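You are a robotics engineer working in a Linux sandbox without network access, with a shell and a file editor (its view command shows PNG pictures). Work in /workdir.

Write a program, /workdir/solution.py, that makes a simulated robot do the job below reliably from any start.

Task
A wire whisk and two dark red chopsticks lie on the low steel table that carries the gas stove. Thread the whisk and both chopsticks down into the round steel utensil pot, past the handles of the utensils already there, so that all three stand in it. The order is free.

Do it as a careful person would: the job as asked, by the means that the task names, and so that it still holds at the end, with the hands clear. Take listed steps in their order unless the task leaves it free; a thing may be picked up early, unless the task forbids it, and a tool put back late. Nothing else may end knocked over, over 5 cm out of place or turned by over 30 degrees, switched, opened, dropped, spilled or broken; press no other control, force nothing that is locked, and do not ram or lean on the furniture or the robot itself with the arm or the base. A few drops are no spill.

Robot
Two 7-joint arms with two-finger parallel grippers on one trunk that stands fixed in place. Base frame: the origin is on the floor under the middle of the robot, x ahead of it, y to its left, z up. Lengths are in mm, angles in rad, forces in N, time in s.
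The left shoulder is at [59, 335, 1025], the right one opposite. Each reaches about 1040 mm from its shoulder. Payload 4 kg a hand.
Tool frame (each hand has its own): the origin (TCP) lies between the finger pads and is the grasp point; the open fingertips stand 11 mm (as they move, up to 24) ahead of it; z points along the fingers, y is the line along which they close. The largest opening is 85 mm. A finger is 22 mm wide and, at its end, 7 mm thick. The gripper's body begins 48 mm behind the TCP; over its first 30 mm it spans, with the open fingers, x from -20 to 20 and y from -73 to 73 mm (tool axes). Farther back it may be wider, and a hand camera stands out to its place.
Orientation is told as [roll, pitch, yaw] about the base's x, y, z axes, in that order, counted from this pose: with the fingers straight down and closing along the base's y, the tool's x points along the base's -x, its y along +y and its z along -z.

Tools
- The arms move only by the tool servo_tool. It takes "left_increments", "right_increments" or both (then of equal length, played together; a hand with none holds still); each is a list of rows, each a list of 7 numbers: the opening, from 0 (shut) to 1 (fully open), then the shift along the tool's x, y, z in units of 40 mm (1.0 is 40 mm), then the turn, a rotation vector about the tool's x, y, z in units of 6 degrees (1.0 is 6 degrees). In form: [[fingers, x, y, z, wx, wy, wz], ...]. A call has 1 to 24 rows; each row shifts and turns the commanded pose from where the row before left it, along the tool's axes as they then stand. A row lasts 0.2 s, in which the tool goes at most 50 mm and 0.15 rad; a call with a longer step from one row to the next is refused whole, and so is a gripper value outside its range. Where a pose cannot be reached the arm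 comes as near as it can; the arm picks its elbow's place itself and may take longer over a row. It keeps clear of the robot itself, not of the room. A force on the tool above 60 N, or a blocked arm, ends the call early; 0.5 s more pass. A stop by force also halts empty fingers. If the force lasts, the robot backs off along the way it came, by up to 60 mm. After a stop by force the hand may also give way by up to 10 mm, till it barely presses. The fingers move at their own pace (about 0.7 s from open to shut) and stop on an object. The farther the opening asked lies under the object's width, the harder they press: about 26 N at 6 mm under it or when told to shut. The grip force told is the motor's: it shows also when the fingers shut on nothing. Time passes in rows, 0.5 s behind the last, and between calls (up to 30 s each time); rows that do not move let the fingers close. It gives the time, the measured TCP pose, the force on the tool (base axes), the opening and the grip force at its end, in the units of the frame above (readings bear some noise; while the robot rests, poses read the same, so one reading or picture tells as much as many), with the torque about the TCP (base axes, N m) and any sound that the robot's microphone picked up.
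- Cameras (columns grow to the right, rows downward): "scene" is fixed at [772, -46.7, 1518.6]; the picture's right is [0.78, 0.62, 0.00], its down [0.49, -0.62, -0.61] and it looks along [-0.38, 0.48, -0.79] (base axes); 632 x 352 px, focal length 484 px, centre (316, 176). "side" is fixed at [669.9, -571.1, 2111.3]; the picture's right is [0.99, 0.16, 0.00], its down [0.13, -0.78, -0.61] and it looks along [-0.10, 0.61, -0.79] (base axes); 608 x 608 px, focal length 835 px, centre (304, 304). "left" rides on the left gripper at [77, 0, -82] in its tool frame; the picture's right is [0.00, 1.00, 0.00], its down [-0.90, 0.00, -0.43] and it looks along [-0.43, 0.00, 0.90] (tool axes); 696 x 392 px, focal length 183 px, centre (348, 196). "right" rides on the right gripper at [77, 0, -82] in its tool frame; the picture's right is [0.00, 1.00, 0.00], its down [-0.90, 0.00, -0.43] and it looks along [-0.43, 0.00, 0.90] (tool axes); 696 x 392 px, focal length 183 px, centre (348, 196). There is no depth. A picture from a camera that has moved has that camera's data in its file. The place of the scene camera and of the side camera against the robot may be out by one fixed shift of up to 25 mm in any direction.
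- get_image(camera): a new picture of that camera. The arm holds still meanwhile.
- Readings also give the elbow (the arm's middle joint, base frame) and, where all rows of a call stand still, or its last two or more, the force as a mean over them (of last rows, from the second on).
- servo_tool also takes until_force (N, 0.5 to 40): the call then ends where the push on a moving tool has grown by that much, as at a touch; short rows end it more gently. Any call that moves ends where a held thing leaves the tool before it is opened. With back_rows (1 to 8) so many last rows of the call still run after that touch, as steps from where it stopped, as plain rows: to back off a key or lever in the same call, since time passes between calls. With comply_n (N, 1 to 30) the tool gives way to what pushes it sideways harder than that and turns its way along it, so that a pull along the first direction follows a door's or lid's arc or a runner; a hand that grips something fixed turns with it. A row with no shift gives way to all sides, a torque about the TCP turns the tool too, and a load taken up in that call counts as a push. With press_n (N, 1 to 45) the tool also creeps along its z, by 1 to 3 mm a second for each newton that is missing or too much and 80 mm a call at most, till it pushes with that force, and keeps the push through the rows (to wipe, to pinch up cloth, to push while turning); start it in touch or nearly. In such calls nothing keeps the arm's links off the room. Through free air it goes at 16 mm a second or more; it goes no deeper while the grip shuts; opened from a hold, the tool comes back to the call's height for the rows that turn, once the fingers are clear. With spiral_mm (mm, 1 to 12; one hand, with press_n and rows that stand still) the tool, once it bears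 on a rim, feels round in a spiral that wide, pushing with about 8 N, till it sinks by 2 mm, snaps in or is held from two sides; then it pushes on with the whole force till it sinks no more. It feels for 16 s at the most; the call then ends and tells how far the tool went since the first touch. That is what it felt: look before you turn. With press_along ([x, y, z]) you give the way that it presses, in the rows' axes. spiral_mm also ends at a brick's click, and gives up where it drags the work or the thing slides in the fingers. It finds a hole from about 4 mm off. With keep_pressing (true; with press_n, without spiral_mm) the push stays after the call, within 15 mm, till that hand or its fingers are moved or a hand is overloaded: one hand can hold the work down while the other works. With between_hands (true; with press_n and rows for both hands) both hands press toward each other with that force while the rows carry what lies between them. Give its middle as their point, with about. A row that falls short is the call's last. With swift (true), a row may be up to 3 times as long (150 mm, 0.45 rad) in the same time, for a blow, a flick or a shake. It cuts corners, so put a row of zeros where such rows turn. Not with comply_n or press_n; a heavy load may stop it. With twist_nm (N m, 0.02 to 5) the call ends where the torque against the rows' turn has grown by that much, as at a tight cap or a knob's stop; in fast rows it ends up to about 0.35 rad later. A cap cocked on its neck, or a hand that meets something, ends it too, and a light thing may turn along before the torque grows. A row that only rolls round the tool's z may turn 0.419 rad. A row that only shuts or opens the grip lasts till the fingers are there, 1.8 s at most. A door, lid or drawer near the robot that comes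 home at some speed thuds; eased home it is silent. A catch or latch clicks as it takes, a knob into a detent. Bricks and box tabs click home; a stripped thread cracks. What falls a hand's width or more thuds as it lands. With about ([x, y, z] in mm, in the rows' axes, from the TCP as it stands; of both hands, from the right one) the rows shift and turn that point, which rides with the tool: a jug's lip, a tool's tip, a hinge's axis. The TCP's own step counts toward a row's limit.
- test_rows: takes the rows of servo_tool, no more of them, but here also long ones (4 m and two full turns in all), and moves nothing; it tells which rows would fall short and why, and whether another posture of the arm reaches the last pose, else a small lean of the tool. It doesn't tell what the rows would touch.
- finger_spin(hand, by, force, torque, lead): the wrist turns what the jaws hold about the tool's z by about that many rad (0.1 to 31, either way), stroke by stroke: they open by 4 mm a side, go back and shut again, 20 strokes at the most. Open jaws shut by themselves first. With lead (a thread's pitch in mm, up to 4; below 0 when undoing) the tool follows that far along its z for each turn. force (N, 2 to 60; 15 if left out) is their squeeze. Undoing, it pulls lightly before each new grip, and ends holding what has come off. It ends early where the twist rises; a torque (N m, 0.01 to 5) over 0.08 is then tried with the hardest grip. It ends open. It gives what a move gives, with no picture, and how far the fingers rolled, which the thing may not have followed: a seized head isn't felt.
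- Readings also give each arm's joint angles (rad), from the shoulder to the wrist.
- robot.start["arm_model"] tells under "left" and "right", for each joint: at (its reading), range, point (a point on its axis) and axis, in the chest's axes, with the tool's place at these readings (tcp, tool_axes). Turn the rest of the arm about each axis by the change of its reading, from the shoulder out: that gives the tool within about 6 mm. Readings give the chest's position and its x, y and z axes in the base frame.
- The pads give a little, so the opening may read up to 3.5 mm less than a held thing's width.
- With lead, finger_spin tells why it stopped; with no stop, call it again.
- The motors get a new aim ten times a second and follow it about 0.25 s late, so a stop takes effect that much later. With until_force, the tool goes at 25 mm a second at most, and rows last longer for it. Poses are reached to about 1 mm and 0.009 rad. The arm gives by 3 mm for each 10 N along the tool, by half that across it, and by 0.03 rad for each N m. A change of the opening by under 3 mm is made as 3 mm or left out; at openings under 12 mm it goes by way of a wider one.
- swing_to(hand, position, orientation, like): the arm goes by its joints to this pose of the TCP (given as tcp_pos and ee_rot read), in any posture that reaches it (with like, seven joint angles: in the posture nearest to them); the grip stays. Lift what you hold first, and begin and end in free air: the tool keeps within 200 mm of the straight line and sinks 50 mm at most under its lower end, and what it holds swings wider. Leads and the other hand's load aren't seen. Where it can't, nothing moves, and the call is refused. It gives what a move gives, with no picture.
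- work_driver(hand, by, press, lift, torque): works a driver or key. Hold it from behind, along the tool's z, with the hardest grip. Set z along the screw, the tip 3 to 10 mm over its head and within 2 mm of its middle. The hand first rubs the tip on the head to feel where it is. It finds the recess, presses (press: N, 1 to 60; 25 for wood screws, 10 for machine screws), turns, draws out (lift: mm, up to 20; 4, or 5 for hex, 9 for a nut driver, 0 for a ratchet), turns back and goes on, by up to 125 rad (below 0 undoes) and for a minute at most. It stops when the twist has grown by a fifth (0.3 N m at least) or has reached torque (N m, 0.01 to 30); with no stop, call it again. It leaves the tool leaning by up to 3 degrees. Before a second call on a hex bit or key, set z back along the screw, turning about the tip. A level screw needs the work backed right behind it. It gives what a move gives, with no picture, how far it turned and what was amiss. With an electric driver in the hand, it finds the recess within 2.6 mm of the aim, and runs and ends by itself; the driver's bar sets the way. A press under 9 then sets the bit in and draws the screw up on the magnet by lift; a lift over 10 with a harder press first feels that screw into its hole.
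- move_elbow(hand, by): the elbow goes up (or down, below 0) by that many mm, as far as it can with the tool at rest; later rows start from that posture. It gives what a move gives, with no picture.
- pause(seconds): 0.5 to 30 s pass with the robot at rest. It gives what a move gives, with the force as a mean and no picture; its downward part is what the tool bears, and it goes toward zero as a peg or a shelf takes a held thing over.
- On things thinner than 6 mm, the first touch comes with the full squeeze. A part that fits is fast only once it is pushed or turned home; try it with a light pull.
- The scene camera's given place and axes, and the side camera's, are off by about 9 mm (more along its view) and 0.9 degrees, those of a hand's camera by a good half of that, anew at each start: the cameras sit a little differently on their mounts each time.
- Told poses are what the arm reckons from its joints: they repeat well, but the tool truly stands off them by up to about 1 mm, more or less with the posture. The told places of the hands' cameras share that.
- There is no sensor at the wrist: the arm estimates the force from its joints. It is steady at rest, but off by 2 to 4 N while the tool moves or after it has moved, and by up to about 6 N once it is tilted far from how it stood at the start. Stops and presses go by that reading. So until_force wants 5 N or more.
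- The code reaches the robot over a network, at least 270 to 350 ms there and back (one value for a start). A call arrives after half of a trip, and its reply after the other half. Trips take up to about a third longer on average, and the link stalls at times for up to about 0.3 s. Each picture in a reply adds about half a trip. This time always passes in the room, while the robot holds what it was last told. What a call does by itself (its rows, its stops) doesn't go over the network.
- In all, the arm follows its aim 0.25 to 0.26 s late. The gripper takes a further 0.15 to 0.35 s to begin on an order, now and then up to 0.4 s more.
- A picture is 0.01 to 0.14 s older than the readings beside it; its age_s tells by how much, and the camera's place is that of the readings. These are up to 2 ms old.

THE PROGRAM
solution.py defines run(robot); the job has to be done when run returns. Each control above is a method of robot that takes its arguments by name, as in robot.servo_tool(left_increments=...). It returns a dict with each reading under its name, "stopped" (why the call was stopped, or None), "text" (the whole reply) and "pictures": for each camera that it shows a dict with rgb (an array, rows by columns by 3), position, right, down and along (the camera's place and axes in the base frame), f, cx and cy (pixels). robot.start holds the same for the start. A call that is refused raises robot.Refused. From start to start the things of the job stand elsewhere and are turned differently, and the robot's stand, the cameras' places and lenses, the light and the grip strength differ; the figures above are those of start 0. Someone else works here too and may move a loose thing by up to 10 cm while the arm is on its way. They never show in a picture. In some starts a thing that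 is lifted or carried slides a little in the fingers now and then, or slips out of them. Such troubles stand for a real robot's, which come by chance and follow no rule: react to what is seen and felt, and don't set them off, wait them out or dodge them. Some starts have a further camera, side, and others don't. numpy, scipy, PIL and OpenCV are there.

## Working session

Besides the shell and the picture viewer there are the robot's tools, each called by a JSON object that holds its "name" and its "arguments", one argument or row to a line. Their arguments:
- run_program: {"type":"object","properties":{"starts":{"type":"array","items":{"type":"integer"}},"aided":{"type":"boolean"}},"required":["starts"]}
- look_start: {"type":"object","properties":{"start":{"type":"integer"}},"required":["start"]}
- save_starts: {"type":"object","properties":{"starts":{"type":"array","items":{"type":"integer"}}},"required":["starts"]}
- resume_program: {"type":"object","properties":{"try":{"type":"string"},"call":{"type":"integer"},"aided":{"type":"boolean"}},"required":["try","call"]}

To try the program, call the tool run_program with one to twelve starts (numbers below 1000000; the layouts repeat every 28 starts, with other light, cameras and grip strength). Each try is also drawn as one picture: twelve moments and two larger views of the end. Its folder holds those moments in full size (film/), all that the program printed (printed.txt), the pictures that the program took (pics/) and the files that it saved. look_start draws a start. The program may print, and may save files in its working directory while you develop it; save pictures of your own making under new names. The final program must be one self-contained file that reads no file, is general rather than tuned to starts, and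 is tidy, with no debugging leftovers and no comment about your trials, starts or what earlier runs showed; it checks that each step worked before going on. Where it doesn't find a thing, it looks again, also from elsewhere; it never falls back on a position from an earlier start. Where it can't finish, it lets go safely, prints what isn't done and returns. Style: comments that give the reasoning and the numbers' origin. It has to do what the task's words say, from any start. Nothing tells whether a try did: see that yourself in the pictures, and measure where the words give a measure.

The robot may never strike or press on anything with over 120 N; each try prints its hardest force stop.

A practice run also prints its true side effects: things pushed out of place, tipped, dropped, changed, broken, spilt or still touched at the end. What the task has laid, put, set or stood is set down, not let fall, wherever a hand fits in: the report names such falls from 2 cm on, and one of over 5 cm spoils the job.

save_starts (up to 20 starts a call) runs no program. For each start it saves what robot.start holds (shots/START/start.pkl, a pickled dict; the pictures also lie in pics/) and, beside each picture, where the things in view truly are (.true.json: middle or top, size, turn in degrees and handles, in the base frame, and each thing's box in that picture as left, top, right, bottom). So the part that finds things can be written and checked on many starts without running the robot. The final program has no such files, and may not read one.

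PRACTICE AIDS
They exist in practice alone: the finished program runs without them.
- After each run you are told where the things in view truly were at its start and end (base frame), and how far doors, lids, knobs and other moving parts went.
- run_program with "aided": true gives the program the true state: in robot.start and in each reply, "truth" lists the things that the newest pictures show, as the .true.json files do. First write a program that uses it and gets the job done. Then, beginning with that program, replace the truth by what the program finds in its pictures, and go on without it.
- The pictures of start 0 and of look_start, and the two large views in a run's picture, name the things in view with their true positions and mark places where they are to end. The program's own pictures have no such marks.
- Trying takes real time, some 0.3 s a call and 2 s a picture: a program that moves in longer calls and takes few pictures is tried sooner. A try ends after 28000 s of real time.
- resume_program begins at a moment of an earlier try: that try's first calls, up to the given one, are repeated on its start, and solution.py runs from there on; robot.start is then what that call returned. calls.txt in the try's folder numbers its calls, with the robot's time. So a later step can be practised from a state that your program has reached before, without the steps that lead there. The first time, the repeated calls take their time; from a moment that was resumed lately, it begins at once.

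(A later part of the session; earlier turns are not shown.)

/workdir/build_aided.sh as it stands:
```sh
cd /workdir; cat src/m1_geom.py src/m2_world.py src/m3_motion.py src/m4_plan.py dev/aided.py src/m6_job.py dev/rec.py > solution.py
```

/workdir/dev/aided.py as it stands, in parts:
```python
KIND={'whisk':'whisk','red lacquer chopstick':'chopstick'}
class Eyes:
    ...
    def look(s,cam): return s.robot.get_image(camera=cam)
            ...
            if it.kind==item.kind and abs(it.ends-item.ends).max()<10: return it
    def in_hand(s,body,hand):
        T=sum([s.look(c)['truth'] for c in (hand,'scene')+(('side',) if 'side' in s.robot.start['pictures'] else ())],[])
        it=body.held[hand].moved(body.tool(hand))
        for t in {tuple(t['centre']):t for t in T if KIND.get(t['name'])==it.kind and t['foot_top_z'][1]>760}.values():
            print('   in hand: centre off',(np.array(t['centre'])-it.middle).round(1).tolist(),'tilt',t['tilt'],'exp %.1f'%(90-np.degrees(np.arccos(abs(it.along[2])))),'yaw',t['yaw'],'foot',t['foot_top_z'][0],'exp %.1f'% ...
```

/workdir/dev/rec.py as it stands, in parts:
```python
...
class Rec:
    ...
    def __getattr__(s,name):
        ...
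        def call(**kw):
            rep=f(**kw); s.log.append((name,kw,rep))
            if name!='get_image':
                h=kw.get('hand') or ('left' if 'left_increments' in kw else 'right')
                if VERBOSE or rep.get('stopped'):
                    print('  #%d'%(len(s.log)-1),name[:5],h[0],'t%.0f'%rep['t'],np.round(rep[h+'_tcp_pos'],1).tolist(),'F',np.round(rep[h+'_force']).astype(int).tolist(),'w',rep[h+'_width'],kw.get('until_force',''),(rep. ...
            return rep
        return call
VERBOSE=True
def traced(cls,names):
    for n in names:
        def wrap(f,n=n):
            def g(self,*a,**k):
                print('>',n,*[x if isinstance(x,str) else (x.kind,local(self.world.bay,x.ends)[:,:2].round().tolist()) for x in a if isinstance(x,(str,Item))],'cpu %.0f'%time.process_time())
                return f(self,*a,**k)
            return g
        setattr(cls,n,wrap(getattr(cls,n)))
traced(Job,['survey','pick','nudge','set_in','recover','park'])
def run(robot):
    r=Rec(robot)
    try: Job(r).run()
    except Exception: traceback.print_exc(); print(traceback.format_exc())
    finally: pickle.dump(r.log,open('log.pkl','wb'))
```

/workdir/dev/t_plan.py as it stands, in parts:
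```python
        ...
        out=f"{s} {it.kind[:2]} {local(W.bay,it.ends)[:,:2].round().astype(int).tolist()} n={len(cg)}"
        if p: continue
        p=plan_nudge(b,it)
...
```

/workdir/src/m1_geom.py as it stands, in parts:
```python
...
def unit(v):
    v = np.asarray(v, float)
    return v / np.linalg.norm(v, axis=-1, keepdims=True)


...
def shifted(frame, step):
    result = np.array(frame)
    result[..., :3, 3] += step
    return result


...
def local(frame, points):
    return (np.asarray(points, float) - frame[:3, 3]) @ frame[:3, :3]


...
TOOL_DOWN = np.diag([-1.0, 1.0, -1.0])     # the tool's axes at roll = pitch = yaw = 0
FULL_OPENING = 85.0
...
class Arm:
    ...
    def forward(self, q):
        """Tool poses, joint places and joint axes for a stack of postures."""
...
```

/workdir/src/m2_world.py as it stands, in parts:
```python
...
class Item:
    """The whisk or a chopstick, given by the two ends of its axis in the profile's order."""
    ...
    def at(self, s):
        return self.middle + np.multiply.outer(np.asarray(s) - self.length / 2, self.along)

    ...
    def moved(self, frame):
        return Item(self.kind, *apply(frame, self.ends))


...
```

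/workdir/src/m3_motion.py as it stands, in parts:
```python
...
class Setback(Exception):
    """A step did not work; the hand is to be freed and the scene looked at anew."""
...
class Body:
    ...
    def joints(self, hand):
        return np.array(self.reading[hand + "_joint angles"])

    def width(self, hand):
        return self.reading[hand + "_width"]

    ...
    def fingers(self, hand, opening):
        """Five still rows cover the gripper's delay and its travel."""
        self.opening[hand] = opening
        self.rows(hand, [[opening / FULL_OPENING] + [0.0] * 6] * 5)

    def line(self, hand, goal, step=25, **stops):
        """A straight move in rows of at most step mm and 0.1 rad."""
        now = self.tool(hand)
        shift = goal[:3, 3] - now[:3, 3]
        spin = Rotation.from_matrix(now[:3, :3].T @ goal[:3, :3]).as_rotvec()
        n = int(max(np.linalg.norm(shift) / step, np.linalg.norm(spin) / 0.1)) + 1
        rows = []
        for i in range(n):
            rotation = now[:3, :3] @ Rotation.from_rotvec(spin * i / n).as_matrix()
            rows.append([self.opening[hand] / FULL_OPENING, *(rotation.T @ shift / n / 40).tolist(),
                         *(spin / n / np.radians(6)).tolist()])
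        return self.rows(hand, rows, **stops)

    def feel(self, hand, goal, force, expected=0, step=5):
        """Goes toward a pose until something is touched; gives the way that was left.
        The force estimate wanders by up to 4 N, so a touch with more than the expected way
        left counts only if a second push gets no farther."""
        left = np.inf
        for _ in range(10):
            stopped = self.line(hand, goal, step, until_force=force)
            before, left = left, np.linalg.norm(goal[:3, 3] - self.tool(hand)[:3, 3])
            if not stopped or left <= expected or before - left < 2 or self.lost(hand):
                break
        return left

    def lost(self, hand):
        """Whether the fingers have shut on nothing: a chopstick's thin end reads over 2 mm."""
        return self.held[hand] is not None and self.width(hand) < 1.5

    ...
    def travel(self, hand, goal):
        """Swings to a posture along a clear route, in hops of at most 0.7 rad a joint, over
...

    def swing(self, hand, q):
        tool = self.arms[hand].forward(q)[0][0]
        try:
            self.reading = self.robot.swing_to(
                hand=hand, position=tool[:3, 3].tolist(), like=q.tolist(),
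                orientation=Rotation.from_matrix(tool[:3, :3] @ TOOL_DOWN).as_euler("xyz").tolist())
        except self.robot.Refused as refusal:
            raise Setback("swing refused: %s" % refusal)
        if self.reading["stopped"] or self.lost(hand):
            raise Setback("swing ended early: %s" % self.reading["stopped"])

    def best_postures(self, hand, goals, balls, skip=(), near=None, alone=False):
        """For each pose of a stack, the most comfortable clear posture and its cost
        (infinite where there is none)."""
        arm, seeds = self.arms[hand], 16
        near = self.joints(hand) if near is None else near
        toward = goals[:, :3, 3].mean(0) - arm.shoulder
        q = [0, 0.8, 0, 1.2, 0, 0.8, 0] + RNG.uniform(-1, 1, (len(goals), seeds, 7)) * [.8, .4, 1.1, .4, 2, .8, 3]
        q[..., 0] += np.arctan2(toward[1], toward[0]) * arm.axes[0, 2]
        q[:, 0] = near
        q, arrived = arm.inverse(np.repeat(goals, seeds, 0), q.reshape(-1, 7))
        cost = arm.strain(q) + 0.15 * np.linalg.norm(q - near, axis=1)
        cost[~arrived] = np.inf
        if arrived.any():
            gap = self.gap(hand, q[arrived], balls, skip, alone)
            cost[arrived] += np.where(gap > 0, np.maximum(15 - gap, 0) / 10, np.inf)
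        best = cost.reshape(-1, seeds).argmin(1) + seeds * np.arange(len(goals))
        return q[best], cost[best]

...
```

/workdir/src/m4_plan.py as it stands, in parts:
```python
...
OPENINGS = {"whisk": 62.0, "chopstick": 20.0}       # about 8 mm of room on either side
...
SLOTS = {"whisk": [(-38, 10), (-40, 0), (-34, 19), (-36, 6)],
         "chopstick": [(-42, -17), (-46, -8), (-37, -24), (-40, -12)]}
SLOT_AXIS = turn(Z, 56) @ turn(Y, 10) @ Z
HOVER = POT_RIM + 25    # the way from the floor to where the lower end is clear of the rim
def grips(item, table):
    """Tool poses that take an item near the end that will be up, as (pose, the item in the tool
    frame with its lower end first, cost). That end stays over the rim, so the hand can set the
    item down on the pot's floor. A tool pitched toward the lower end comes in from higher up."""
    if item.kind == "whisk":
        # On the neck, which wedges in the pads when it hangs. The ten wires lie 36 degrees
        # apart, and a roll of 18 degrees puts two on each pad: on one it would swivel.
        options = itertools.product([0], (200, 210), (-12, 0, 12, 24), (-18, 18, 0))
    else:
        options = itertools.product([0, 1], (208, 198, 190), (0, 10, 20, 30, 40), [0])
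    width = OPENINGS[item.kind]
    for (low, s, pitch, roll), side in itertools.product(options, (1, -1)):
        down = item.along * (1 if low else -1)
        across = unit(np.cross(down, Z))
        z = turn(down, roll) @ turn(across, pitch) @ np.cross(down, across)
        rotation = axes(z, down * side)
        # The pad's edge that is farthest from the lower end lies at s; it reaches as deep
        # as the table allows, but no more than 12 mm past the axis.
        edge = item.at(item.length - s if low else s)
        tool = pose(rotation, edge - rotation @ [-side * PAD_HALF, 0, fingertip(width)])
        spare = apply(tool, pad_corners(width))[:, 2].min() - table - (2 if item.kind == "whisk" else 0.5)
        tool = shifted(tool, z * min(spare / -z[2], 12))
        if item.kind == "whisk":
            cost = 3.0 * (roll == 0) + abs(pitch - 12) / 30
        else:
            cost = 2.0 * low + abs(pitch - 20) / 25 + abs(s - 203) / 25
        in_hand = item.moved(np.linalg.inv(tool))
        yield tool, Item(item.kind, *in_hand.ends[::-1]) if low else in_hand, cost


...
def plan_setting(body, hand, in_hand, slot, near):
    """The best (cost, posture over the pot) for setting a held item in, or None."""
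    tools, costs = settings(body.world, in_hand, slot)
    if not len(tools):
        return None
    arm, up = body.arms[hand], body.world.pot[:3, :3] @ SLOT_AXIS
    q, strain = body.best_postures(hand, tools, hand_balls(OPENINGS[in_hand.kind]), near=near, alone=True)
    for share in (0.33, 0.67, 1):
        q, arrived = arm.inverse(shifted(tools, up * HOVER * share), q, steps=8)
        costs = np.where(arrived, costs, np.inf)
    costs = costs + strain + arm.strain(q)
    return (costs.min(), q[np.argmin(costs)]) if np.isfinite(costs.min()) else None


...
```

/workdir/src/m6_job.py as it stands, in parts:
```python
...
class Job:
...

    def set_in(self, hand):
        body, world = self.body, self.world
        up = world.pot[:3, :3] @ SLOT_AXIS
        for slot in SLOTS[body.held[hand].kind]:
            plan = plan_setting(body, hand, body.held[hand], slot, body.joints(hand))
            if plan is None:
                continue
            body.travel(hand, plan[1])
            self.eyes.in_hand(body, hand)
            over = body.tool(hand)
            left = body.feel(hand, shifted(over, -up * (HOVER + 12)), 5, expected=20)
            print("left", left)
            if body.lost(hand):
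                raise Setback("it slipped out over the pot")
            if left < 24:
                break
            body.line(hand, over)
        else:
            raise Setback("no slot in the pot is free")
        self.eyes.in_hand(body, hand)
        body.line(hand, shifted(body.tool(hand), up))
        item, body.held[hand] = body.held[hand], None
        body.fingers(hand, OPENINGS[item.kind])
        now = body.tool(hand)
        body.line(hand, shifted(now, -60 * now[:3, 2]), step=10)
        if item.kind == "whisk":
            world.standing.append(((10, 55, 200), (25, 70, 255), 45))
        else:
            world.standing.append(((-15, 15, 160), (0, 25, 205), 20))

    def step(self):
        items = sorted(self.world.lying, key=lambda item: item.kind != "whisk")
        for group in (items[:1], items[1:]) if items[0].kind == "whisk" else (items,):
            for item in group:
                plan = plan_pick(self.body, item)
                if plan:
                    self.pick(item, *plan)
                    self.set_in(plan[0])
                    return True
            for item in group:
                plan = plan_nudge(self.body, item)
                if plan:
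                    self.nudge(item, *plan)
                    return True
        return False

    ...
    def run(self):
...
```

```bash
cd /workdir; python3 - <<'EOF'
p='/workdir/src/m3_motion.py'; s=open(p).read()
i=s.index('    def swing('); j=s.index('    def best_postures(')
s=s[:i]+'''    def swing(self, hand, q):
        """One hop. Where the robot refuses it, as it may with a straight wrist, the tool follows
        the same path in rows."""
        arm = self.arms[hand]
        tool = arm.forward(q)[0][0]
        try:
            self.reading = self.robot.swing_to(
                hand=hand, position=tool[:3, 3].tolist(), like=q.tolist(),
                orientation=Rotation.from_matrix(tool[:3, :3] @ TOOL_DOWN).as_euler("xyz").tolist())
            stopped = self.reading["stopped"]
        except self.robot.Refused:
            stopped = self.follow(hand, arm.forward(np.linspace(self.joints(hand), q, 6)[1:])[0], 20)
        if stopped or self.lost(hand):
            raise Setback("a swing ended early: %s" % (stopped or "the hand is empty"))

'''+s[j:]
i=s.index('    def line('); j=s.index('    def feel(')
s=s[:i]+'''    def follow(self, hand, goals, step, **stops):
        """Straight moves from pose to pose, in rows of at most step mm and 0.07 rad."""
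        rows = []
        for now, goal in zip([self.tool(hand), *goals], goals):
            shift = goal[:3, 3] - now[:3, 3]
            spin = Rotation.from_matrix(now[:3, :3].T @ goal[:3, :3]).as_rotvec()
            n = int(max(np.linalg.norm(shift) / step, np.linalg.norm(spin) / 0.07)) + 1
            for i in range(n):
                rotation = now[:3, :3] @ Rotation.from_rotvec(spin * i / n).as_matrix()
                rows.append([self.opening[hand] / FULL_OPENING, *(rotation.T @ shift / n / 40).tolist(),
                             *(spin / n / np.radians(6)).tolist()])
        return self.rows(hand, rows, **stops)

    def line(self, hand, goal, step=25, **stops):
        return self.follow(hand, [goal], step, **stops)

'''+s[j:]
open(p,'w').write(s)

p='/workdir/src/m4_plan.py'; s=open(p).read()
s=s.replace("(200, 210), (-12, 0, 12, 24), (-18, 18, 0))","(200, 210), (-12, 0, 12, 24), (-18, 18, 0))")
s=s.replace("itertools.product(options, (1, -1)):\n        down","itertools.product(options, (1,)):\n        down")
s=s.replace("cost = 3.0 * (roll == 0) + abs(pitch - 12) / 30","cost = 2.0 * (roll == 0) + abs(pitch - 24) / 30")
s=s.replace("abs(pitch - 20) / 25 + abs(s - 203) / 25","abs(pitch - 40) / 15 + abs(s - 203) / 25")
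s=s.replace('''    return (costs.min(), q[np.argmin(costs)]) if np.isfinite(costs.min()) else None''','''    best = np.argmin(costs)
    return (costs[best], q[best], tools[best]) if np.isfinite(costs[best]) else None''')
s=s.replace('The best (cost, posture over the pot) for','The best (cost, posture over the pot, tool pose in the pot) for')
open(p,'w').write(s)

p='/workdir/src/m6_job.py'; s=open(p).read()
i=s.index('    def set_in('); j=s.index('    def step(')
s=s[:i]+'''    def measure(self, hand):
        """Looks at what the hand holds; tells how far its lower end has strayed."""
        before = self.body.held[hand]
        seen = self.eyes.in_hand(self.body, hand)
        if seen is None:
            raise Setback("the %s is not in the hand" % before.kind)
        self.body.held[hand] = seen
        return np.linalg.norm(seen.ends[0] - before.ends[0])

    def hover(self, hand, slot):
        """Brings the held item onto a slot's axis, over the rim; gives the tool pose that stands
        it in the slot, or None."""
        body = self.body
        for _ in range(4):
            plan = plan_setting(body, hand, body.held[hand], slot, body.joints(hand))
            if plan is None:
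                return None
            body.travel(hand, plan[1])
            if self.measure(hand) < 4:
                break
        return plan[2]

    def set_in(self, hand):
        body, world = self.body, self.world
        up = world.pot[:3, :3] @ SLOT_AXIS
        self.measure(hand)
        for slot in SLOTS[body.held[hand].kind]:
            tool = self.hover(hand, slot)
            if tool is None:
                continue
            over = shifted(tool, up * HOVER)
            body.line(hand, over)
            left = body.feel(hand, shifted(tool, -12 * up), 5, expected=20)
            print("left", left)
            if body.lost(hand):
                raise Setback("it slipped out over the pot")
            self.measure(hand)
            if left < 24:
                break
            body.line(hand, over)
        else:
            raise Setback("no slot in the pot is free")
        body.line(hand, shifted(body.tool(hand), up))
        item, body.held[hand] = body.held[hand], None
        body.fingers(hand, OPENINGS[item.kind])
        now = body.tool(hand)
        body.line(hand, shifted(now, -60 * now[:3, 2]), step=10)
        if item.kind == "whisk":
            world.standing.append(((10, 55, 200), (25, 70, 255), 45))
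        else:
            world.standing.append(((-15, 15, 160), (0, 25, 205), 20))

'''+s[j:]
open(p,'w').write(s)

p='/workdir/dev/aided.py'; s=open(p).read()
i=s.index('    def in_hand(')
s=s[:i]+'''    def in_hand(s,body,hand):
        T=s.look(hand)['truth']; tool=body.tool(hand); old=body.held[hand]
        it=old.moved(tool)
        if not [t for t in T if KIND.get(t['name'])==it.kind and np.linalg.norm(t['centre']-it.middle)<70]:
            T=sum([s.look(c)['truth'] for c in ('scene',)+(('side',) if 'side' in s.robot.start['pictures'] else ())],[])
        T=sorted([t for t in T if KIND.get(t['name'])==it.kind],key=lambda t:np.linalg.norm(t['centre']-it.middle))
        if not T: print('   in hand: not seen'); return old if not body.lost(hand) else None
        t=T[0]; c=local(tool,t['centre'])
        if np.linalg.norm(c-old.middle)>70: print('   in hand: gone',t); return None
        if it.kind=='whisk': a=unit(c-local(tool,t['handles'][0]))
        else:
            dz=min((t['foot_top_z'][1]-t['foot_top_z'][0]-5)/218,1)
            grip=old.at(old.length/2+(np.array([0,0,21])-old.middle)@old.along)
            a=unit(grip-c)
        new=Item(it.kind,c-a*it.length/2,c+a*it.length/2)
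        f=lambda x:'pitch %.1f yaw %.1f tip %s'%(np.degrees(np.arcsin(-x.along[2])),np.degrees(np.arcsin(-x.along[1])),x.ends[0].round().tolist())
        print('   in hand:',it.kind[:2],f(old),'->',f(new),'dc',(c-old.middle).round().tolist(),'w',body.width(hand))
        return new
'''
open(p,'w').write(s)
p='/workdir/dev/rec.py'; s=open(p).read()
s=s.replace("VERBOSE=True","VERBOSE=False").replace("if VERBOSE or rep.get('stopped'):","if VERBOSE or (rep.get('stopped') and 'as much as was asked' not in rep['stopped']):").replace("[:40]","[:90]")
s=s.replace("print('>',n,*[x if isinstance(x,str) else (x.kind,local(self.world.bay,x.ends)[:,:2].round().tolist()) for x in a if isinstance(x,(str,Item))],'cpu %.0f'%time.process_time())","print('>',n,*[x if isinstance(x,str) else (x.kind[:2],local(self.world.bay,x.ends)[:,:2].round().astype(int).tolist()) for x in a[:2] if isinstance(x,(str,Item))],'#%d'%len(self.body.robot.log))")
s=s.replace("traced(Job,['survey','pick','nudge','set_in','recover','park'])","traced(Job,['pick','nudge','recover'])")
s=s.replace("""def run(robot):
    r=Rec(robot)
""","""def run(robot):
    import sys
    sys.stdout=open('trace.txt','w',buffering=1)
    r=Rec(robot)
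""")
open(p,'w').write(s)
EOF
sh build_aided.sh; python3 -c "import solution"; cd dev; sed -i 's/        if p: continue/        if p: continue/' t_plan.py; python3 t_plan.py $(seq 0 13) > /tmp/a.txt 2>&1 & python3 t_plan.py $(seq 14 27) > /tmp/b.txt 2>&1; wait; cat /tmp/a.txt /tmp/b.txt | awk '/wh/ || !/tip/' 
```

```text
8 wh [[339, 322], [51, 338]] n=0 l tip[291. 362.  10.] z[ 0.4  0.5 -0.7] x[-0.5 -0.6 -0.7] push [ -4. -72.] room 4 1.3s
15 wh [[277, 298], [-9, 344]] n=0 r tip[136. 363.   6.] z[ 0.1  0.6 -0.8] x[ 1.  -0.2  0. ] push [ -4. -27.] room 7 1.2s
```

{"name": "run_program", "arguments": {
  "starts": [2,3,4],
  "aided": true
}}

```text
start 2: the program ran to its end; ended at 442 s after 205 calls; force stops 0; side effects: none; picture: runs/011_start2/film.png
truly, at the start (base frame, mm): whisk middle [680.0, -70.0, 707.0], turned 0.0 degrees; red lacquer chopstick middle [685.0, -252.0, 683.0], turned 167.0 degrees; red lacquer chopstick middle [630.0, -170.0, 683.0], turned 0.0 degrees; black wok middle [712.0, 186.0, 912.0], turned -132.0 degrees; near burner knob middle [532.0, 245.0, 789.0], turned to 0.0 degrees (shut 0.0, open 160.0); glass wok lid middle [765.0, 245.0, 984.0], turned 0.0 degrees
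truly, at the end (base frame, mm): whisk middle [935.0, -2.0, 819.0], turned 28.0 degrees; red lacquer chopstick middle [907.0, -8.0, 784.0], turned 68.0 degrees; red lacquer chopstick middle [914.0, -15.0, 782.0], turned -111.0 degrees; far burner knob middle [532.0, 580.0, 789.0], turned to 0.0 degrees (shut 0.0, open 160.0)
truly, parts that move: near burner knob turns from 0 (shut) to 160 (open) degrees: 0 at the start, 0 to 0 on the way, 0 at the end; far burner knob turns from 0 (shut) to 160 (open) degrees: 0 at the start, 0 to 0 on the way, 0 at the end; steel worktop first drawer slides from 0 (shut) to 464 (open) mm: 0 at the start, 0 to 0 on the way, 0 at the end; hood oil tray slides from 0 (shut) to 70 (open) mm: 0 at the start, 0 to 0 on the way, 0 at the end; steel worktop first left door turns from 0 (shut) to 92 (open) degrees: 0 at the start, 0 to 0 on the way, 0 at the end

start 3: the program ran to its end; ended at 324 s after 146 calls; force stops 0; side effects: none; picture: runs/011_start3/film.png
truly, at the start (base frame, mm): whisk middle [740.0, 51.0, 707.0], turned -5.0 degrees; red lacquer chopstick middle [759.0, -211.0, 683.0], turned 7.0 degrees; red lacquer chopstick middle [680.0, -120.0, 683.0], turned 0.0 degrees; near burner knob middle [582.0, 295.0, 789.0], turned to 0.0 degrees (shut 0.0, open 160.0); black wok middle [762.0, 236.0, 912.0], turned -132.0 degrees; glass wok lid middle [815.0, 295.0, 984.0], turned 0.0 degrees; far burner knob middle [582.0, 630.0, 789.0], turned to 0.0 degrees (shut 0.0, open 160.0); slotted wooden block middle [895.0, -115.0, 750.0], turned 0.0 degrees
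truly, at the end (base frame, mm): whisk middle [986.0, 49.0, 819.0], turned 25.0 degrees; red lacquer chopstick middle [759.0, -211.0, 683.0], turned 7.0 degrees; red lacquer chopstick middle [960.0, 41.0, 783.0], turned -113.0 degrees
truly, parts that move: near burner knob turns from 0 (shut) to 160 (open) degrees: 0 at the start, 0 to 0 on the way, 0 at the end; far burner knob turns from 0 (shut) to 160 (open) degrees: 0 at the start, 0 to 0 on the way, 0 at the end; steel worktop first drawer slides from 0 (shut) to 464 (open) mm: 0 at the start, 0 to 0 on the way, 0 at the end; hood oil tray slides from 0 (shut) to 70 (open) mm: 0 at the start, 0 to 0 on the way, 0 at the end

start 4: the program ran to its end; ended at 453 s after 214 calls; force stops 0; side effects: none; picture: runs/011_start4/film.png
truly, at the start (base frame, mm): whisk middle [634.0, 82.0, 707.0], turned -167.0 degrees; red lacquer chopstick middle [647.0, -139.0, 683.0], turned -3.0 degrees; red lacquer chopstick middle [630.0, -70.0, 683.0], turned 0.0 degrees; near burner knob middle [532.0, 345.0, 789.0], turned to 0.0 degrees (shut 0.0, open 160.0); black wok middle [712.0, 286.0, 912.0], turned -132.0 degrees; glass wok lid middle [765.0, 345.0, 984.0], turned 0.0 degrees; slotted wooden block middle [845.0, -65.0, 750.0], turned 0.0 degrees; steel skimmer middle [916.0, 20.0, 811.0], turned 64.0 degrees
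truly, at the end (base frame, mm): whisk middle [937.0, 95.0, 819.0], turned 33.0 degrees; red lacquer chopstick middle [904.0, 92.0, 785.0], turned -110.0 degrees; red lacquer chopstick middle [916.0, 81.0, 784.0], turned -118.0 degrees; glass wok lid middle [765.0, 345.0, 984.0], turned 0.0 degrees; near burner knob middle [532.0, 345.0, 789.0], turned to 0.0 degrees (shut 0.0, open 160.0)
truly, parts that move: near burner knob turns from 0 (shut) to 160 (open) degrees: 0 at the start, 0 to 0 on the way, 0 at the end; steel worktop first drawer slides from 0 (shut) to 464 (open) mm: 0 at the start, 0 to 0 on the way, 0 at the end; hood oil tray slides from 0 (shut) to 70 (open) mm: 0 at the start, 0 to 0 on the way, 0 at the end
```

```bash
cd /workdir; for s in 2 3 4; do echo "== $s"; grep -v "truth\|views" runs/011_start$s/trace.txt | cut -c1-170; done; python3 -c "
import cv2,numpy as np
ims=[cv2.imread(f'runs/011_start{s}/film.png')[-380:,:640] for s in (2,4)]
cv2.imwrite('v/a.png',np.hstack(ims))"
```

```text
== 2
> pick ('wh', [[36, 230], [324, 230]]) right #74
   in hand: wh pitch -11.8 yaw -0.1 tip [185.0, 0.0, -27.0] -> pitch -1.4 yaw -2.7 tip [186.0, -5.0, -2.0] dc [-2.0, 2.0, -1.0] w 40.9
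   in hand: wh pitch -1.4 yaw -2.7 tip [186.0, -5.0, -2.0] -> pitch 2.4 yaw -1.1 tip [171.0, 0.0, 13.0] dc [-15.0, 1.0, 5.0] w 35.6
   in hand: wh pitch 2.4 yaw -1.1 tip [171.0, 0.0, 13.0] -> pitch 2.6 yaw -1.7 tip [172.0, -1.0, 13.0] dc [1.0, 0.0, 0.0] w 35.6
left 12.759904227053182
   in hand: wh pitch 2.6 yaw -1.7 tip [172.0, -1.0, 13.0] -> pitch 2.1 yaw -1.3 tip [171.0, 0.0, 11.0] dc [-1.0, 0.0, -1.0] w 35.6
> pick ('ch', [[78, 73], [292, 23]]) right #120
   in hand: ch pitch 30.2 yaw 0.2 tip [160.0, 1.0, 122.0] -> pitch 29.2 yaw 0.3 tip [162.0, 1.0, 119.0] dc [1.0, 0.0, -1.0] w 5.9
   in hand: ch pitch 29.2 yaw 0.3 tip [162.0, 1.0, 119.0] -> pitch 31.1 yaw -0.2 tip [158.0, -0.0, 124.0] dc [-2.0, -1.0, 2.0] w 5.9
   in hand: ch pitch 31.1 yaw -0.2 tip [158.0, -0.0, 124.0] -> pitch 31.4 yaw -0.8 tip [158.0, -2.0, 126.0] dc [0.0, -1.0, 1.0] w 5.9
left 13.904307944595407
   in hand: ch pitch 31.4 yaw -0.8 tip [158.0, -2.0, 126.0] -> pitch 30.4 yaw -0.4 tip [160.0, -1.0, 123.0] dc [1.0, 1.0, -1.0] w 5.9
> pick ('ch', [[240, 130], [20, 130]]) right #162
   in hand: ch pitch 19.9 yaw -0.0 tip [175.0, -0.0, 89.0] -> pitch 18.2 yaw 0.1 tip [177.0, 0.0, 84.0] dc [1.0, 0.0, -2.0] w 5.9
   in hand: ch pitch 18.2 yaw 0.1 tip [177.0, 0.0, 84.0] -> pitch 19.3 yaw -0.1 tip [175.0, -1.0, 87.0] dc [-1.0, -0.0, 1.0] w 5.9
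left 13.153703629704086
   in hand: ch pitch 19.3 yaw -0.1 tip [175.0, -1.0, 87.0] -> pitch 19.0 yaw -0.3 tip [177.0, -1.0, 87.0] dc [2.0, -0.0, 0.0] w 5.9
== 3
> pick ('wh', [[46, 314], [334, 288]]) right #67
   in hand: wh pitch -12.2 yaw -0.2 tip [185.0, -1.0, -28.0] -> pitch -7.6 yaw -2.4 tip [184.0, -4.0, -24.0] dc [-3.0, 2.0, -7.0] w 42.0
   in hand: wh pitch -7.6 yaw -2.4 tip [184.0, -4.0, -24.0] -> pitch -7.2 yaw -2.8 tip [185.0, -5.0, -22.0] dc [0.0, -0.0, 1.0] w 42.0
left 12.724992920051935
   in hand: wh pitch -7.2 yaw -2.8 tip [185.0, -5.0, -22.0] -> pitch -7.6 yaw -2.6 tip [184.0, -4.0, -23.0] dc [-0.0, 0.0, -0.0] w 42.0
> pick ('ch', [[240, 130], [20, 130]]) right #104
   in hand: ch pitch 20.0 yaw -0.1 tip [175.0, -0.0, 90.0] -> pitch 18.0 yaw -0.3 tip [177.0, -1.0, 84.0] dc [1.0, -0.0, -3.0] w 6.1
   in hand: ch pitch 18.0 yaw -0.3 tip [177.0, -1.0, 84.0] -> pitch 18.3 yaw 0.2 tip [177.0, 1.0, 85.0] dc [-0.0, 1.0, 0.0] w 6.1
left 13.18278644068006
   in hand: ch pitch 18.3 yaw 0.2 tip [177.0, 1.0, 85.0] -> pitch 17.6 yaw -0.2 tip [178.0, -1.0, 83.0] dc [1.0, -1.0, -1.0] w 6.1
== 4
> pick ('wh', [[275, 315], [-7, 249]]) left #77
   in hand: wh pitch 23.9 yaw 0.3 tip [172.0, 1.0, 89.0] -> pitch 29.6 yaw -0.9 tip [167.0, -5.0, 95.0] dc [2.0, -3.0, -7.0] w 41.5
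   in hand: wh pitch 29.6 yaw -0.9 tip [167.0, -5.0, 95.0] -> pitch 29.4 yaw -0.1 tip [167.0, -1.0, 97.0] dc [-0.0, 2.0, 3.0] w 41.5
   in hand: wh pitch 29.4 yaw -0.1 tip [167.0, -1.0, 97.0] -> pitch 30.6 yaw -0.6 tip [164.0, -2.0, 97.0] dc [-2.0, -0.0, -2.0] w 41.5
left 9.94841090246016
   in hand: wh pitch 30.6 yaw -0.6 tip [164.0, -2.0, 97.0] -> pitch 29.2 yaw -0.3 tip [166.0, -1.0, 94.0] dc [-0.0, 1.0, -0.0] w 41.5
> pick ('ch', [[257, 55], [37, 67]]) left #123
   in hand: ch pitch 30.1 yaw 0.4 tip [160.0, 2.0, 119.0] -> pitch 29.2 yaw -0.8 tip [161.0, -2.0, 117.0] dc [1.0, -2.0, -1.0] w 6.0
   in hand: ch pitch 29.2 yaw -0.8 tip [161.0, -2.0, 117.0] -> pitch 33.6 yaw 0.8 tip [153.0, 3.0, 129.0] dc [-4.0, 2.0, 5.0] w 6.0
   in hand: ch pitch 33.6 yaw 0.8 tip [153.0, 3.0, 129.0] -> pitch 34.1 yaw 0.8 tip [152.0, 3.0, 130.0] dc [-1.0, -0.0, 0.0] w 6.0
left 11.768860010620898
   in hand: ch pitch 34.1 yaw 0.8 tip [152.0, 3.0, 130.0] -> pitch 33.4 yaw 1.2 tip [153.0, 5.0, 128.0] dc [0.0, 1.0, -1.0] w 6.0
> pick ('ch', [[240, 130], [20, 130]]) left #165
   in hand: ch pitch 20.2 yaw 0.2 tip [174.0, 1.0, 89.0] -> pitch 19.0 yaw -1.0 tip [175.0, -3.0, 85.0] dc [-0.0, -1.0, -2.0] w 6.0
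   in hand: ch pitch 19.0 yaw -1.0 tip [175.0, -3.0, 85.0] -> pitch 20.3 yaw 1.6 tip [172.0, 5.0, 89.0] dc [-2.0, 3.0, 1.0] w 6.0
   in hand: ch pitch 20.3 yaw 1.6 tip [172.0, 5.0, 89.0] -> pitch 19.3 yaw 0.8 tip [175.0, 3.0, 87.0] dc [2.0, -1.0, -1.0] w 6.0
   in hand: ch pitch 19.3 yaw 0.8 tip [175.0, 3.0, 87.0] -> pitch 19.7 yaw 1.1 tip [174.0, 4.0, 88.0] dc [-1.0, 0.0, 0.0] w 6.0
left 11.465586398363575
   in hand: ch pitch 19.7 yaw 1.1 tip [174.0, 4.0, 88.0] -> pitch 19.3 yaw 0.8 tip [174.0, 3.0, 86.0] dc [-0.0, -0.0, -1.0] w 6.0
```

View /workdir/v/a.png

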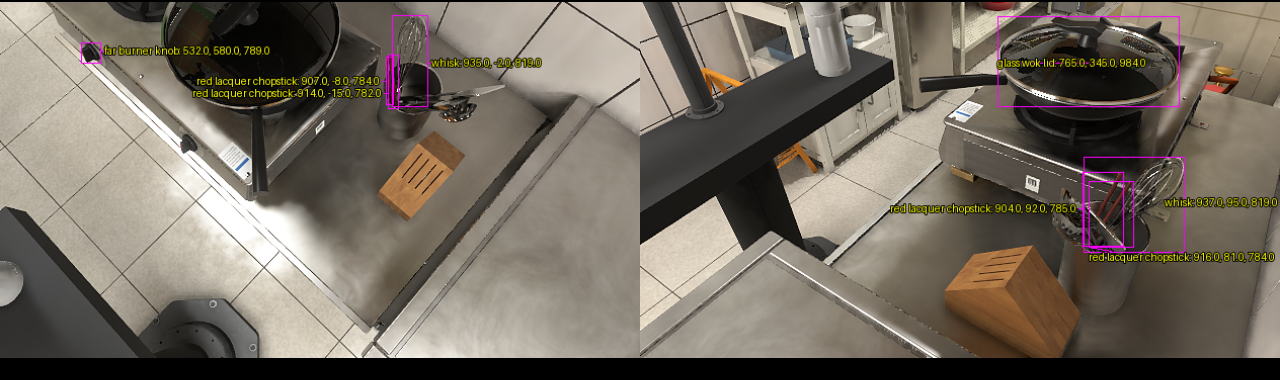

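```bash
cd /workdir; python3 - <<'EOF'
p='/workdir/src/m6_job.py'; s=open(p).read()
s=s.replace("((10, 55, 200), (25, 70, 255), 45)","((20, 45, 200), (38, 55, 255), 35)").replace("((-15, 15, 160), (0, 25, 205), 20)","((-22, 45, 150), (-8, 62, 200), 15)")
open(p,'w').write(s)
p='/workdir/dev/aided.py'; s=open(p).read()
s=s.replace("print('   in hand:',it.kind[:2],f(old),'->',f(new),'dc',(c-old.middle).round().tolist(),'w',body.width(hand))","print('   in hand #%d'%len(s.robot.log),f(new),'dc',(c-old.middle).round().astype(int).tolist(),'w',body.width(hand))")
open(p,'w').write(s)
EOF
sh build_aided.sh
```

```text
(no output)
```

{"name": "run_program", "arguments": {
  "starts": [0,3,5,6,8,11,13,17],
  "aided": true
}}

```text
start 0: the program ran to its end; ended at 7 s after 6 calls; force stops 0; side effects: none; picture: runs/012_start0/film.png
truly, at the start (base frame, mm): whisk middle [450.0, 417.0, 707.0], turned -6.0 degrees; utensil pot top [686.0, 636.0, 684.0], turned 45.0 degrees; red lacquer chopstick middle [622.0, 269.0, 683.0], turned 45.0 degrees; red lacquer chopstick middle [566.0, 325.0, 683.0], turned 45.0 degrees; black wok middle [372.0, 635.0, 912.0], turned -87.0 degrees; glass wok lid middle [368.0, 714.0, 984.0], turned 45.0 degrees; steel ladle middle [717.0, 601.0, 820.0], turned 105.0 degrees; steel skimmer middle [704.0, 591.0, 811.0], turned 109.0 degrees; steel wok turner middle [728.0, 619.0, 826.0], turned 104.0 degrees; steel utensil pot middle [686.0, 636.0, 755.0], turned 45.0 degrees; near burner knob middle [203.0, 549.0, 789.0], turned to 0.0 degrees (shut 0.0, open 160.0); slotted wooden block middle [714.0, 481.0, 750.0], turned 45.0 degrees
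truly, at the end (base frame, mm): whisk middle [450.0, 417.0, 707.0], turned -6.0 degrees; red lacquer chopstick middle [622.0, 269.0, 683.0], turned 45.0 degrees; red lacquer chopstick middle [566.0, 325.0, 683.0], turned 45.0 degrees; glass wok lid middle [368.0, 714.0, 984.0], turned 45.0 degrees; black wok middle [372.0, 635.0, 912.0], turned -87.0 degrees; steel ladle middle [717.0, 601.0, 820.0], turned 105.0 degrees; steel skimmer middle [704.0, 591.0, 811.0], turned 109.0 degrees; steel wok turner middle [728.0, 619.0, 826.0], turned 104.0 degrees; near burner knob middle [203.0, 549.0, 789.0], turned to 0.0 degrees (shut 0.0, open 160.0); steel utensil pot middle [686.0, 636.0, 755.0], turned 45.0 degrees
truly, parts that move: near burner knob turns from 0 (shut) to 160 (open) degrees: 0 at the start, 0 to 0 on the way, 0 at the end
Traceback (most recent call last):
  File "solution.py", line 963, in run
    try: Job(r).run()
         ~~~~~~~~~~^^
  File "solution.py", line 923, in run
    self.find_room()
    ~~~~~~~~~~~~~~^^
  File "solution.py", line 789, in find_room
    self.eyes.calibrate(hand, [self.view(hand, *view) for view in WIDE_VIEWS + BAY_VIEWS])
                               ~~~~~~~~~^^^^^^^^^^^^^
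  File "solution.py", line 767, in view
    self.use(hand)
    ~~~~~~~~^^^^^^
  File "solution.py", line 762, in use
    self.park(self.busy)
    ~~~~~~~~~^^^^^^^^^^^
  File "solution.py", line 756, in park
    self.body.go(hand, [pose(turn(Z, 180 + side * heading) @ TOOL_DOWN,
    ~~~~~~~~~~~~^^^^^^^^^^^^^^^^^^^^^^^^^^^^^^^^^^^^^^^^^^^^^^^^^^^^^^^
  File "solution.py", line 484, in go
    raise Setback("out of the %s arm's reach" % hand)
<run_path>.Setback: out of the left arm's reach

start 3: the program ran to its end; ended at 536 s after 242 calls; force stops 0; side effects: none; picture: runs/012_start3/film.png
truly, at the start (base frame, mm): whisk middle [740.0, 51.0, 707.0], turned -5.0 degrees; red lacquer chopstick middle [759.0, -211.0, 683.0], turned 7.0 degrees; red lacquer chopstick middle [680.0, -120.0, 683.0], turned 0.0 degrees; near burner knob middle [582.0, 295.0, 789.0], turned to 0.0 degrees (shut 0.0, open 160.0); black wok middle [762.0, 236.0, 912.0], turned -132.0 degrees; glass wok lid middle [815.0, 295.0, 984.0], turned 0.0 degrees; far burner knob middle [582.0, 630.0, 789.0], turned to 0.0 degrees (shut 0.0, open 160.0); slotted wooden block middle [895.0, -115.0, 750.0], turned 0.0 degrees
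truly, at the end (base frame, mm): whisk middle [983.0, 55.0, 814.0], turned 28.0 degrees; red lacquer chopstick middle [949.0, 35.0, 785.0], turned -99.0 degrees; red lacquer chopstick middle [957.0, 33.0, 782.0], turned -98.0 degrees
truly, parts that move: near burner knob turns from 0 (shut) to 160 (open) degrees: 0 at the start, 0 to 0 on the way, 0 at the end; far burner knob turns from 0 (shut) to 160 (open) degrees: 0 at the start, 0 to 0 on the way, 0 at the end; steel worktop first drawer slides from 0 (shut) to 464 (open) mm: 0 at the start, 0 to 0 on the way, 0 at the end; hood oil tray slides from 0 (shut) to 70 (open) mm: 0 at the start, 0 to 0 on the way, 0 at the end; steel worktop first left door turns from 0 (shut) to 92 (open) degrees: 0 at the start, 0 to 0 on the way, 0 at the end

start 5: the program ran to its end; ended at 515 s after 230 calls; force stops 0; side effects: none; picture: runs/012_start5/film.png
truly, at the start (base frame, mm): whisk middle [680.0, 80.0, 707.0], turned 0.0 degrees; red lacquer chopstick middle [630.0, -100.0, 683.0], turned 0.0 degrees; red lacquer chopstick middle [645.0, 168.0, 683.0], turned -166.0 degrees; black wok middle [712.0, 336.0, 912.0], turned -132.0 degrees; near burner knob middle [532.0, 395.0, 789.0], turned to 0.0 degrees (shut 0.0, open 160.0); glass wok lid middle [765.0, 395.0, 984.0], turned 0.0 degrees
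truly, at the end (base frame, mm): whisk middle [937.0, 149.0, 819.0], turned 23.0 degrees; red lacquer chopstick middle [916.0, 138.0, 781.0], turned -118.0 degrees; red lacquer chopstick middle [911.0, 143.0, 783.0], turned 64.0 degrees; glass wok lid middle [765.0, 395.0, 984.0], turned 0.0 degrees; near burner knob middle [532.0, 395.0, 789.0], turned to 0.0 degrees (shut 0.0, open 160.0); black wok middle [712.0, 336.0, 912.0], turned -132.0 degrees
truly, parts that move: near burner knob turns from 0 (shut) to 160 (open) degrees: 0 at the start, 0 to 0 on the way, 0 at the end; steel worktop first drawer slides from 0 (shut) to 464 (open) mm: 0 at the start, 0 to 0 on the way, 0 at the end; hood oil tray slides from 0 (shut) to 70 (open) mm: 0 at the start, 0 to 0 on the way, 0 at the end; steel worktop first left door turns from 0 (shut) to 92 (open) degrees: 0 at the start, 0 to 0 on the way, 0 at the end

start 6: the program ran to its end; ended at 659 s after 301 calls; force stops 0; side effects: none; picture: runs/012_start6/film.png
truly, at the start (base frame, mm): whisk middle [680.0, -70.0, 707.0], turned 0.0 degrees; red lacquer chopstick middle [716.0, -271.0, 683.0], turned -176.0 degrees; red lacquer chopstick middle [705.0, 7.0, 683.0], turned 178.0 degrees; black wok middle [712.0, 186.0, 912.0], turned -132.0 degrees; near burner knob middle [532.0, 245.0, 789.0], turned to 0.0 degrees (shut 0.0, open 160.0); glass wok lid middle [765.0, 245.0, 984.0], turned 0.0 degrees; slotted wooden block middle [845.0, -165.0, 750.0], turned 0.0 degrees; steel worktop first drawer middle [750.0, -625.0, 648.0], slid to 0.0 (shut 0.0, open 464.0); steel skimmer middle [916.0, -80.0, 811.0], turned 64.0 degrees
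truly, at the end (base frame, mm): whisk middle [936.0, -4.0, 819.0], turned 33.0 degrees; red lacquer chopstick middle [918.0, -24.0, 789.0], turned 31.0 degrees; red lacquer chopstick middle [921.0, -31.0, 789.0], turned 30.0 degrees; far burner knob middle [532.0, 580.0, 789.0], turned to 0.0 degrees (shut 0.0, open 160.0)
truly, parts that move: near burner knob turns from 0 (shut) to 160 (open) degrees: 0 at the start, 0 to 0 on the way, 0 at the end; steel worktop first drawer slides from 0 (shut) to 464 (open) mm: 0 at the start, 0 to 0 on the way, 0 at the end; far burner knob turns from 0 (shut) to 160 (open) degrees: 0 at the start, 0 to 0 on the way, 0 at the end; hood oil tray slides from 0 (shut) to 70 (open) mm: 0 at the start, 0 to 0 on the way, 0 at the end; steel worktop first left door turns from 0 (shut) to 92 (open) degrees: 0 at the start, 0 to 0 on the way, 0 at the end

start 8: the program ran to its end; ended at 634 s after 277 calls; force stops 0; side effects: none; picture: runs/012_start8/film.png
truly, at the start (base frame, mm): whisk middle [695.0, 130.0, 707.0], turned 177.0 degrees; red lacquer chopstick middle [678.0, -157.0, 683.0], turned 176.0 degrees; red lacquer chopstick middle [630.0, -70.0, 683.0], turned 0.0 degrees; black wok middle [712.0, 286.0, 912.0], turned -132.0 degrees; near burner knob middle [532.0, 345.0, 789.0], turned to 0.0 degrees (shut 0.0, open 160.0); glass wok lid middle [765.0, 345.0, 984.0], turned 0.0 degrees; slotted wooden block middle [845.0, -65.0, 750.0], turned 0.0 degrees
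truly, at the end (base frame, mm): whisk middle [942.0, 105.0, 817.0], turned 8.0 degrees; red lacquer chopstick middle [918.0, 86.0, 782.0], turned 61.0 degrees; red lacquer chopstick middle [914.0, 94.0, 782.0], turned -120.0 degrees; glass wok lid middle [765.0, 345.0, 984.0], turned 0.0 degrees; near burner knob middle [532.0, 345.0, 789.0], turned to 0.0 degrees (shut 0.0, open 160.0)
truly, parts that move: near burner knob turns from 0 (shut) to 160 (open) degrees: 0 at the start, 0 to 0 on the way, 0 at the end; steel worktop first drawer slides from 0 (shut) to 464 (open) mm: 0 at the start, 0 to 0 on the way, 0 at the end; steel worktop first left door turns from 0 (shut) to 92 (open) degrees: 0 at the start, 0 to 0 on the way, 0 at the end

start 11: the program ran to its end; ended at 504 s after 221 calls; force stops 0; side effects: none; picture: runs/012_start11/film.png
truly, at the start (base frame, mm): whisk middle [660.0, 152.0, 707.0], turned 10.0 degrees; red lacquer chopstick middle [651.0, -124.0, 683.0], turned -171.0 degrees; red lacquer chopstick middle [630.0, -20.0, 683.0], turned 0.0 degrees; black wok middle [712.0, 336.0, 912.0], turned -132.0 degrees; near burner knob middle [532.0, 395.0, 789.0], turned to 0.0 degrees (shut 0.0, open 160.0); glass wok lid middle [765.0, 395.0, 984.0], turned 0.0 degrees; slotted wooden block middle [845.0, -15.0, 750.0], turned 0.0 degrees; steel skimmer middle [916.0, 70.0, 811.0], turned 64.0 degrees; steel ladle middle [932.0, 68.0, 820.0], turned 60.0 degrees
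truly, at the end (base frame, mm): whisk middle [936.0, 148.0, 819.0], turned 24.0 degrees; red lacquer chopstick middle [914.0, 138.0, 782.0], turned 64.0 degrees; red lacquer chopstick middle [907.0, 144.0, 785.0], turned -116.0 degrees; glass wok lid middle [765.0, 395.0, 984.0], turned 0.0 degrees; near burner knob middle [532.0, 395.0, 789.0], turned to 0.0 degrees (shut 0.0, open 160.0); black wok middle [712.0, 336.0, 912.0], turned -132.0 degrees
truly, parts that move: near burner knob turns from 0 (shut) to 160 (open) degrees: 0 at the start, 0 to 0 on the way, 0 at the end; steel worktop first drawer slides from 0 (shut) to 464 (open) mm: 0 at the start, 0 to 0 on the way, 0 at the end; hood oil tray slides from 0 (shut) to 70 (open) mm: 0 at the start, 0 to 0 on the way, 0 at the end; steel worktop first left door turns from 0 (shut) to 92 (open) degrees: 0 at the start, 0 to 0 on the way, 0 at the end

start 13: the program ran to its end; ended at 493 s after 227 calls; force stops 0; side effects: none; picture: runs/012_start13/film.png
truly, at the start (base frame, mm): whisk middle [635.0, 3.0, 707.0], turned 165.0 degrees; red lacquer chopstick middle [615.0, -254.0, 683.0], turned -147.0 degrees; red lacquer chopstick middle [630.0, -170.0, 683.0], turned 0.0 degrees; near burner knob middle [532.0, 245.0, 789.0], turned to 0.0 degrees (shut 0.0, open 160.0); black wok middle [712.0, 186.0, 912.0], turned -132.0 degrees; glass wok lid middle [765.0, 245.0, 984.0], turned 0.0 degrees; slotted wooden block middle [845.0, -165.0, 750.0], turned 0.0 degrees
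truly, at the end (base frame, mm): whisk middle [938.0, -6.0, 819.0], turned 34.0 degrees; red lacquer chopstick middle [914.0, -17.0, 782.0], turned -108.0 degrees; red lacquer chopstick middle [909.0, -11.0, 782.0], turned -109.0 degrees; far burner knob middle [532.0, 580.0, 789.0], turned to 0.0 degrees (shut 0.0, open 160.0)
truly, parts that move: near burner knob turns from 0 (shut) to 160 (open) degrees: 0 at the start, 0 to 0 on the way, 0 at the end; far burner knob turns from 0 (shut) to 160 (open) degrees: 0 at the start, 0 to 0 on the way, 0 at the end; steel worktop first drawer slides from 0 (shut) to 464 (open) mm: 0 at the start, 0 to 0 on the way, 0 at the end; hood oil tray slides from 0 (shut) to 70 (open) mm: 0 at the start, 0 to 0 on the way, 0 at the end; steel worktop first left door turns from 0 (shut) to 92 (open) degrees: 0 at the start, 0 to 0 on the way, 0 at the end

start 17: the program ran to its end; ended at 474 s after 222 calls; force stops 0; side effects: none; picture: runs/012_start17/film.png
truly, at the start (base frame, mm): whisk middle [555.0, -452.0, 707.0], turned -58.0 degrees; utensil pot top [707.0, -686.0, 684.0], turned -45.0 degrees; red lacquer chopstick middle [446.0, -739.0, 683.0], turned -36.0 degrees; red lacquer chopstick middle [396.0, -566.0, 683.0], turned -45.0 degrees; steel skimmer middle [662.0, -704.0, 811.0], turned 19.0 degrees; slotted wooden block middle [552.0, -714.0, 750.0], turned -45.0 degrees; steel ladle middle [672.0, -717.0, 820.0], turned 15.0 degrees; black wok middle [706.0, -372.0, 912.0], turned -177.0 degrees; steel wok turner middle [690.0, -728.0, 826.0], turned 14.0 degrees; steel utensil pot middle [707.0, -686.0, 755.0], turned -45.0 degrees; glass wok lid middle [785.0, -367.0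, 984.0], turned -45.0 degrees; near burner knob middle [620.0, -203.0, 789.0], turned to 0.0 degrees (shut 0.0, open 160.0)
truly, at the end (base frame, mm): whisk middle [736.0, -661.0, 819.0], turned -29.0 degrees; red lacquer chopstick middle [709.0, -656.0, 783.0], turned -163.0 degrees; red lacquer chopstick middle [712.0, -647.0, 784.0], turned -163.0 degrees; dish dryer lid middle [263.0, 776.0, 1130.0], turned to -0.0 degrees (shut 0.0, open 100.0)
truly, parts that move: near burner knob turns from 0 (shut) to 160 (open) degrees: 0 at the start, 0 to 0 on the way, 0 at the end; hood oil tray slides from 0 (shut) to 70 (open) mm: 0 at the start, 0 to 0 on the way, 0 at the end; steel worktop first drawer slides from 0 (shut) to 464 (open) mm: 0 at the start, 0 to 0 on the way, 0 at the end; steel worktop first left door turns from 0 (shut) to 92 (open) degrees: 0 at the start, 0 to 0 on the way, 0 at the end; dish dryer lid turns from 0 (shut) to 100 (open) degrees: -0 at the start, -0 to -0 on the way, -0 at the end
```

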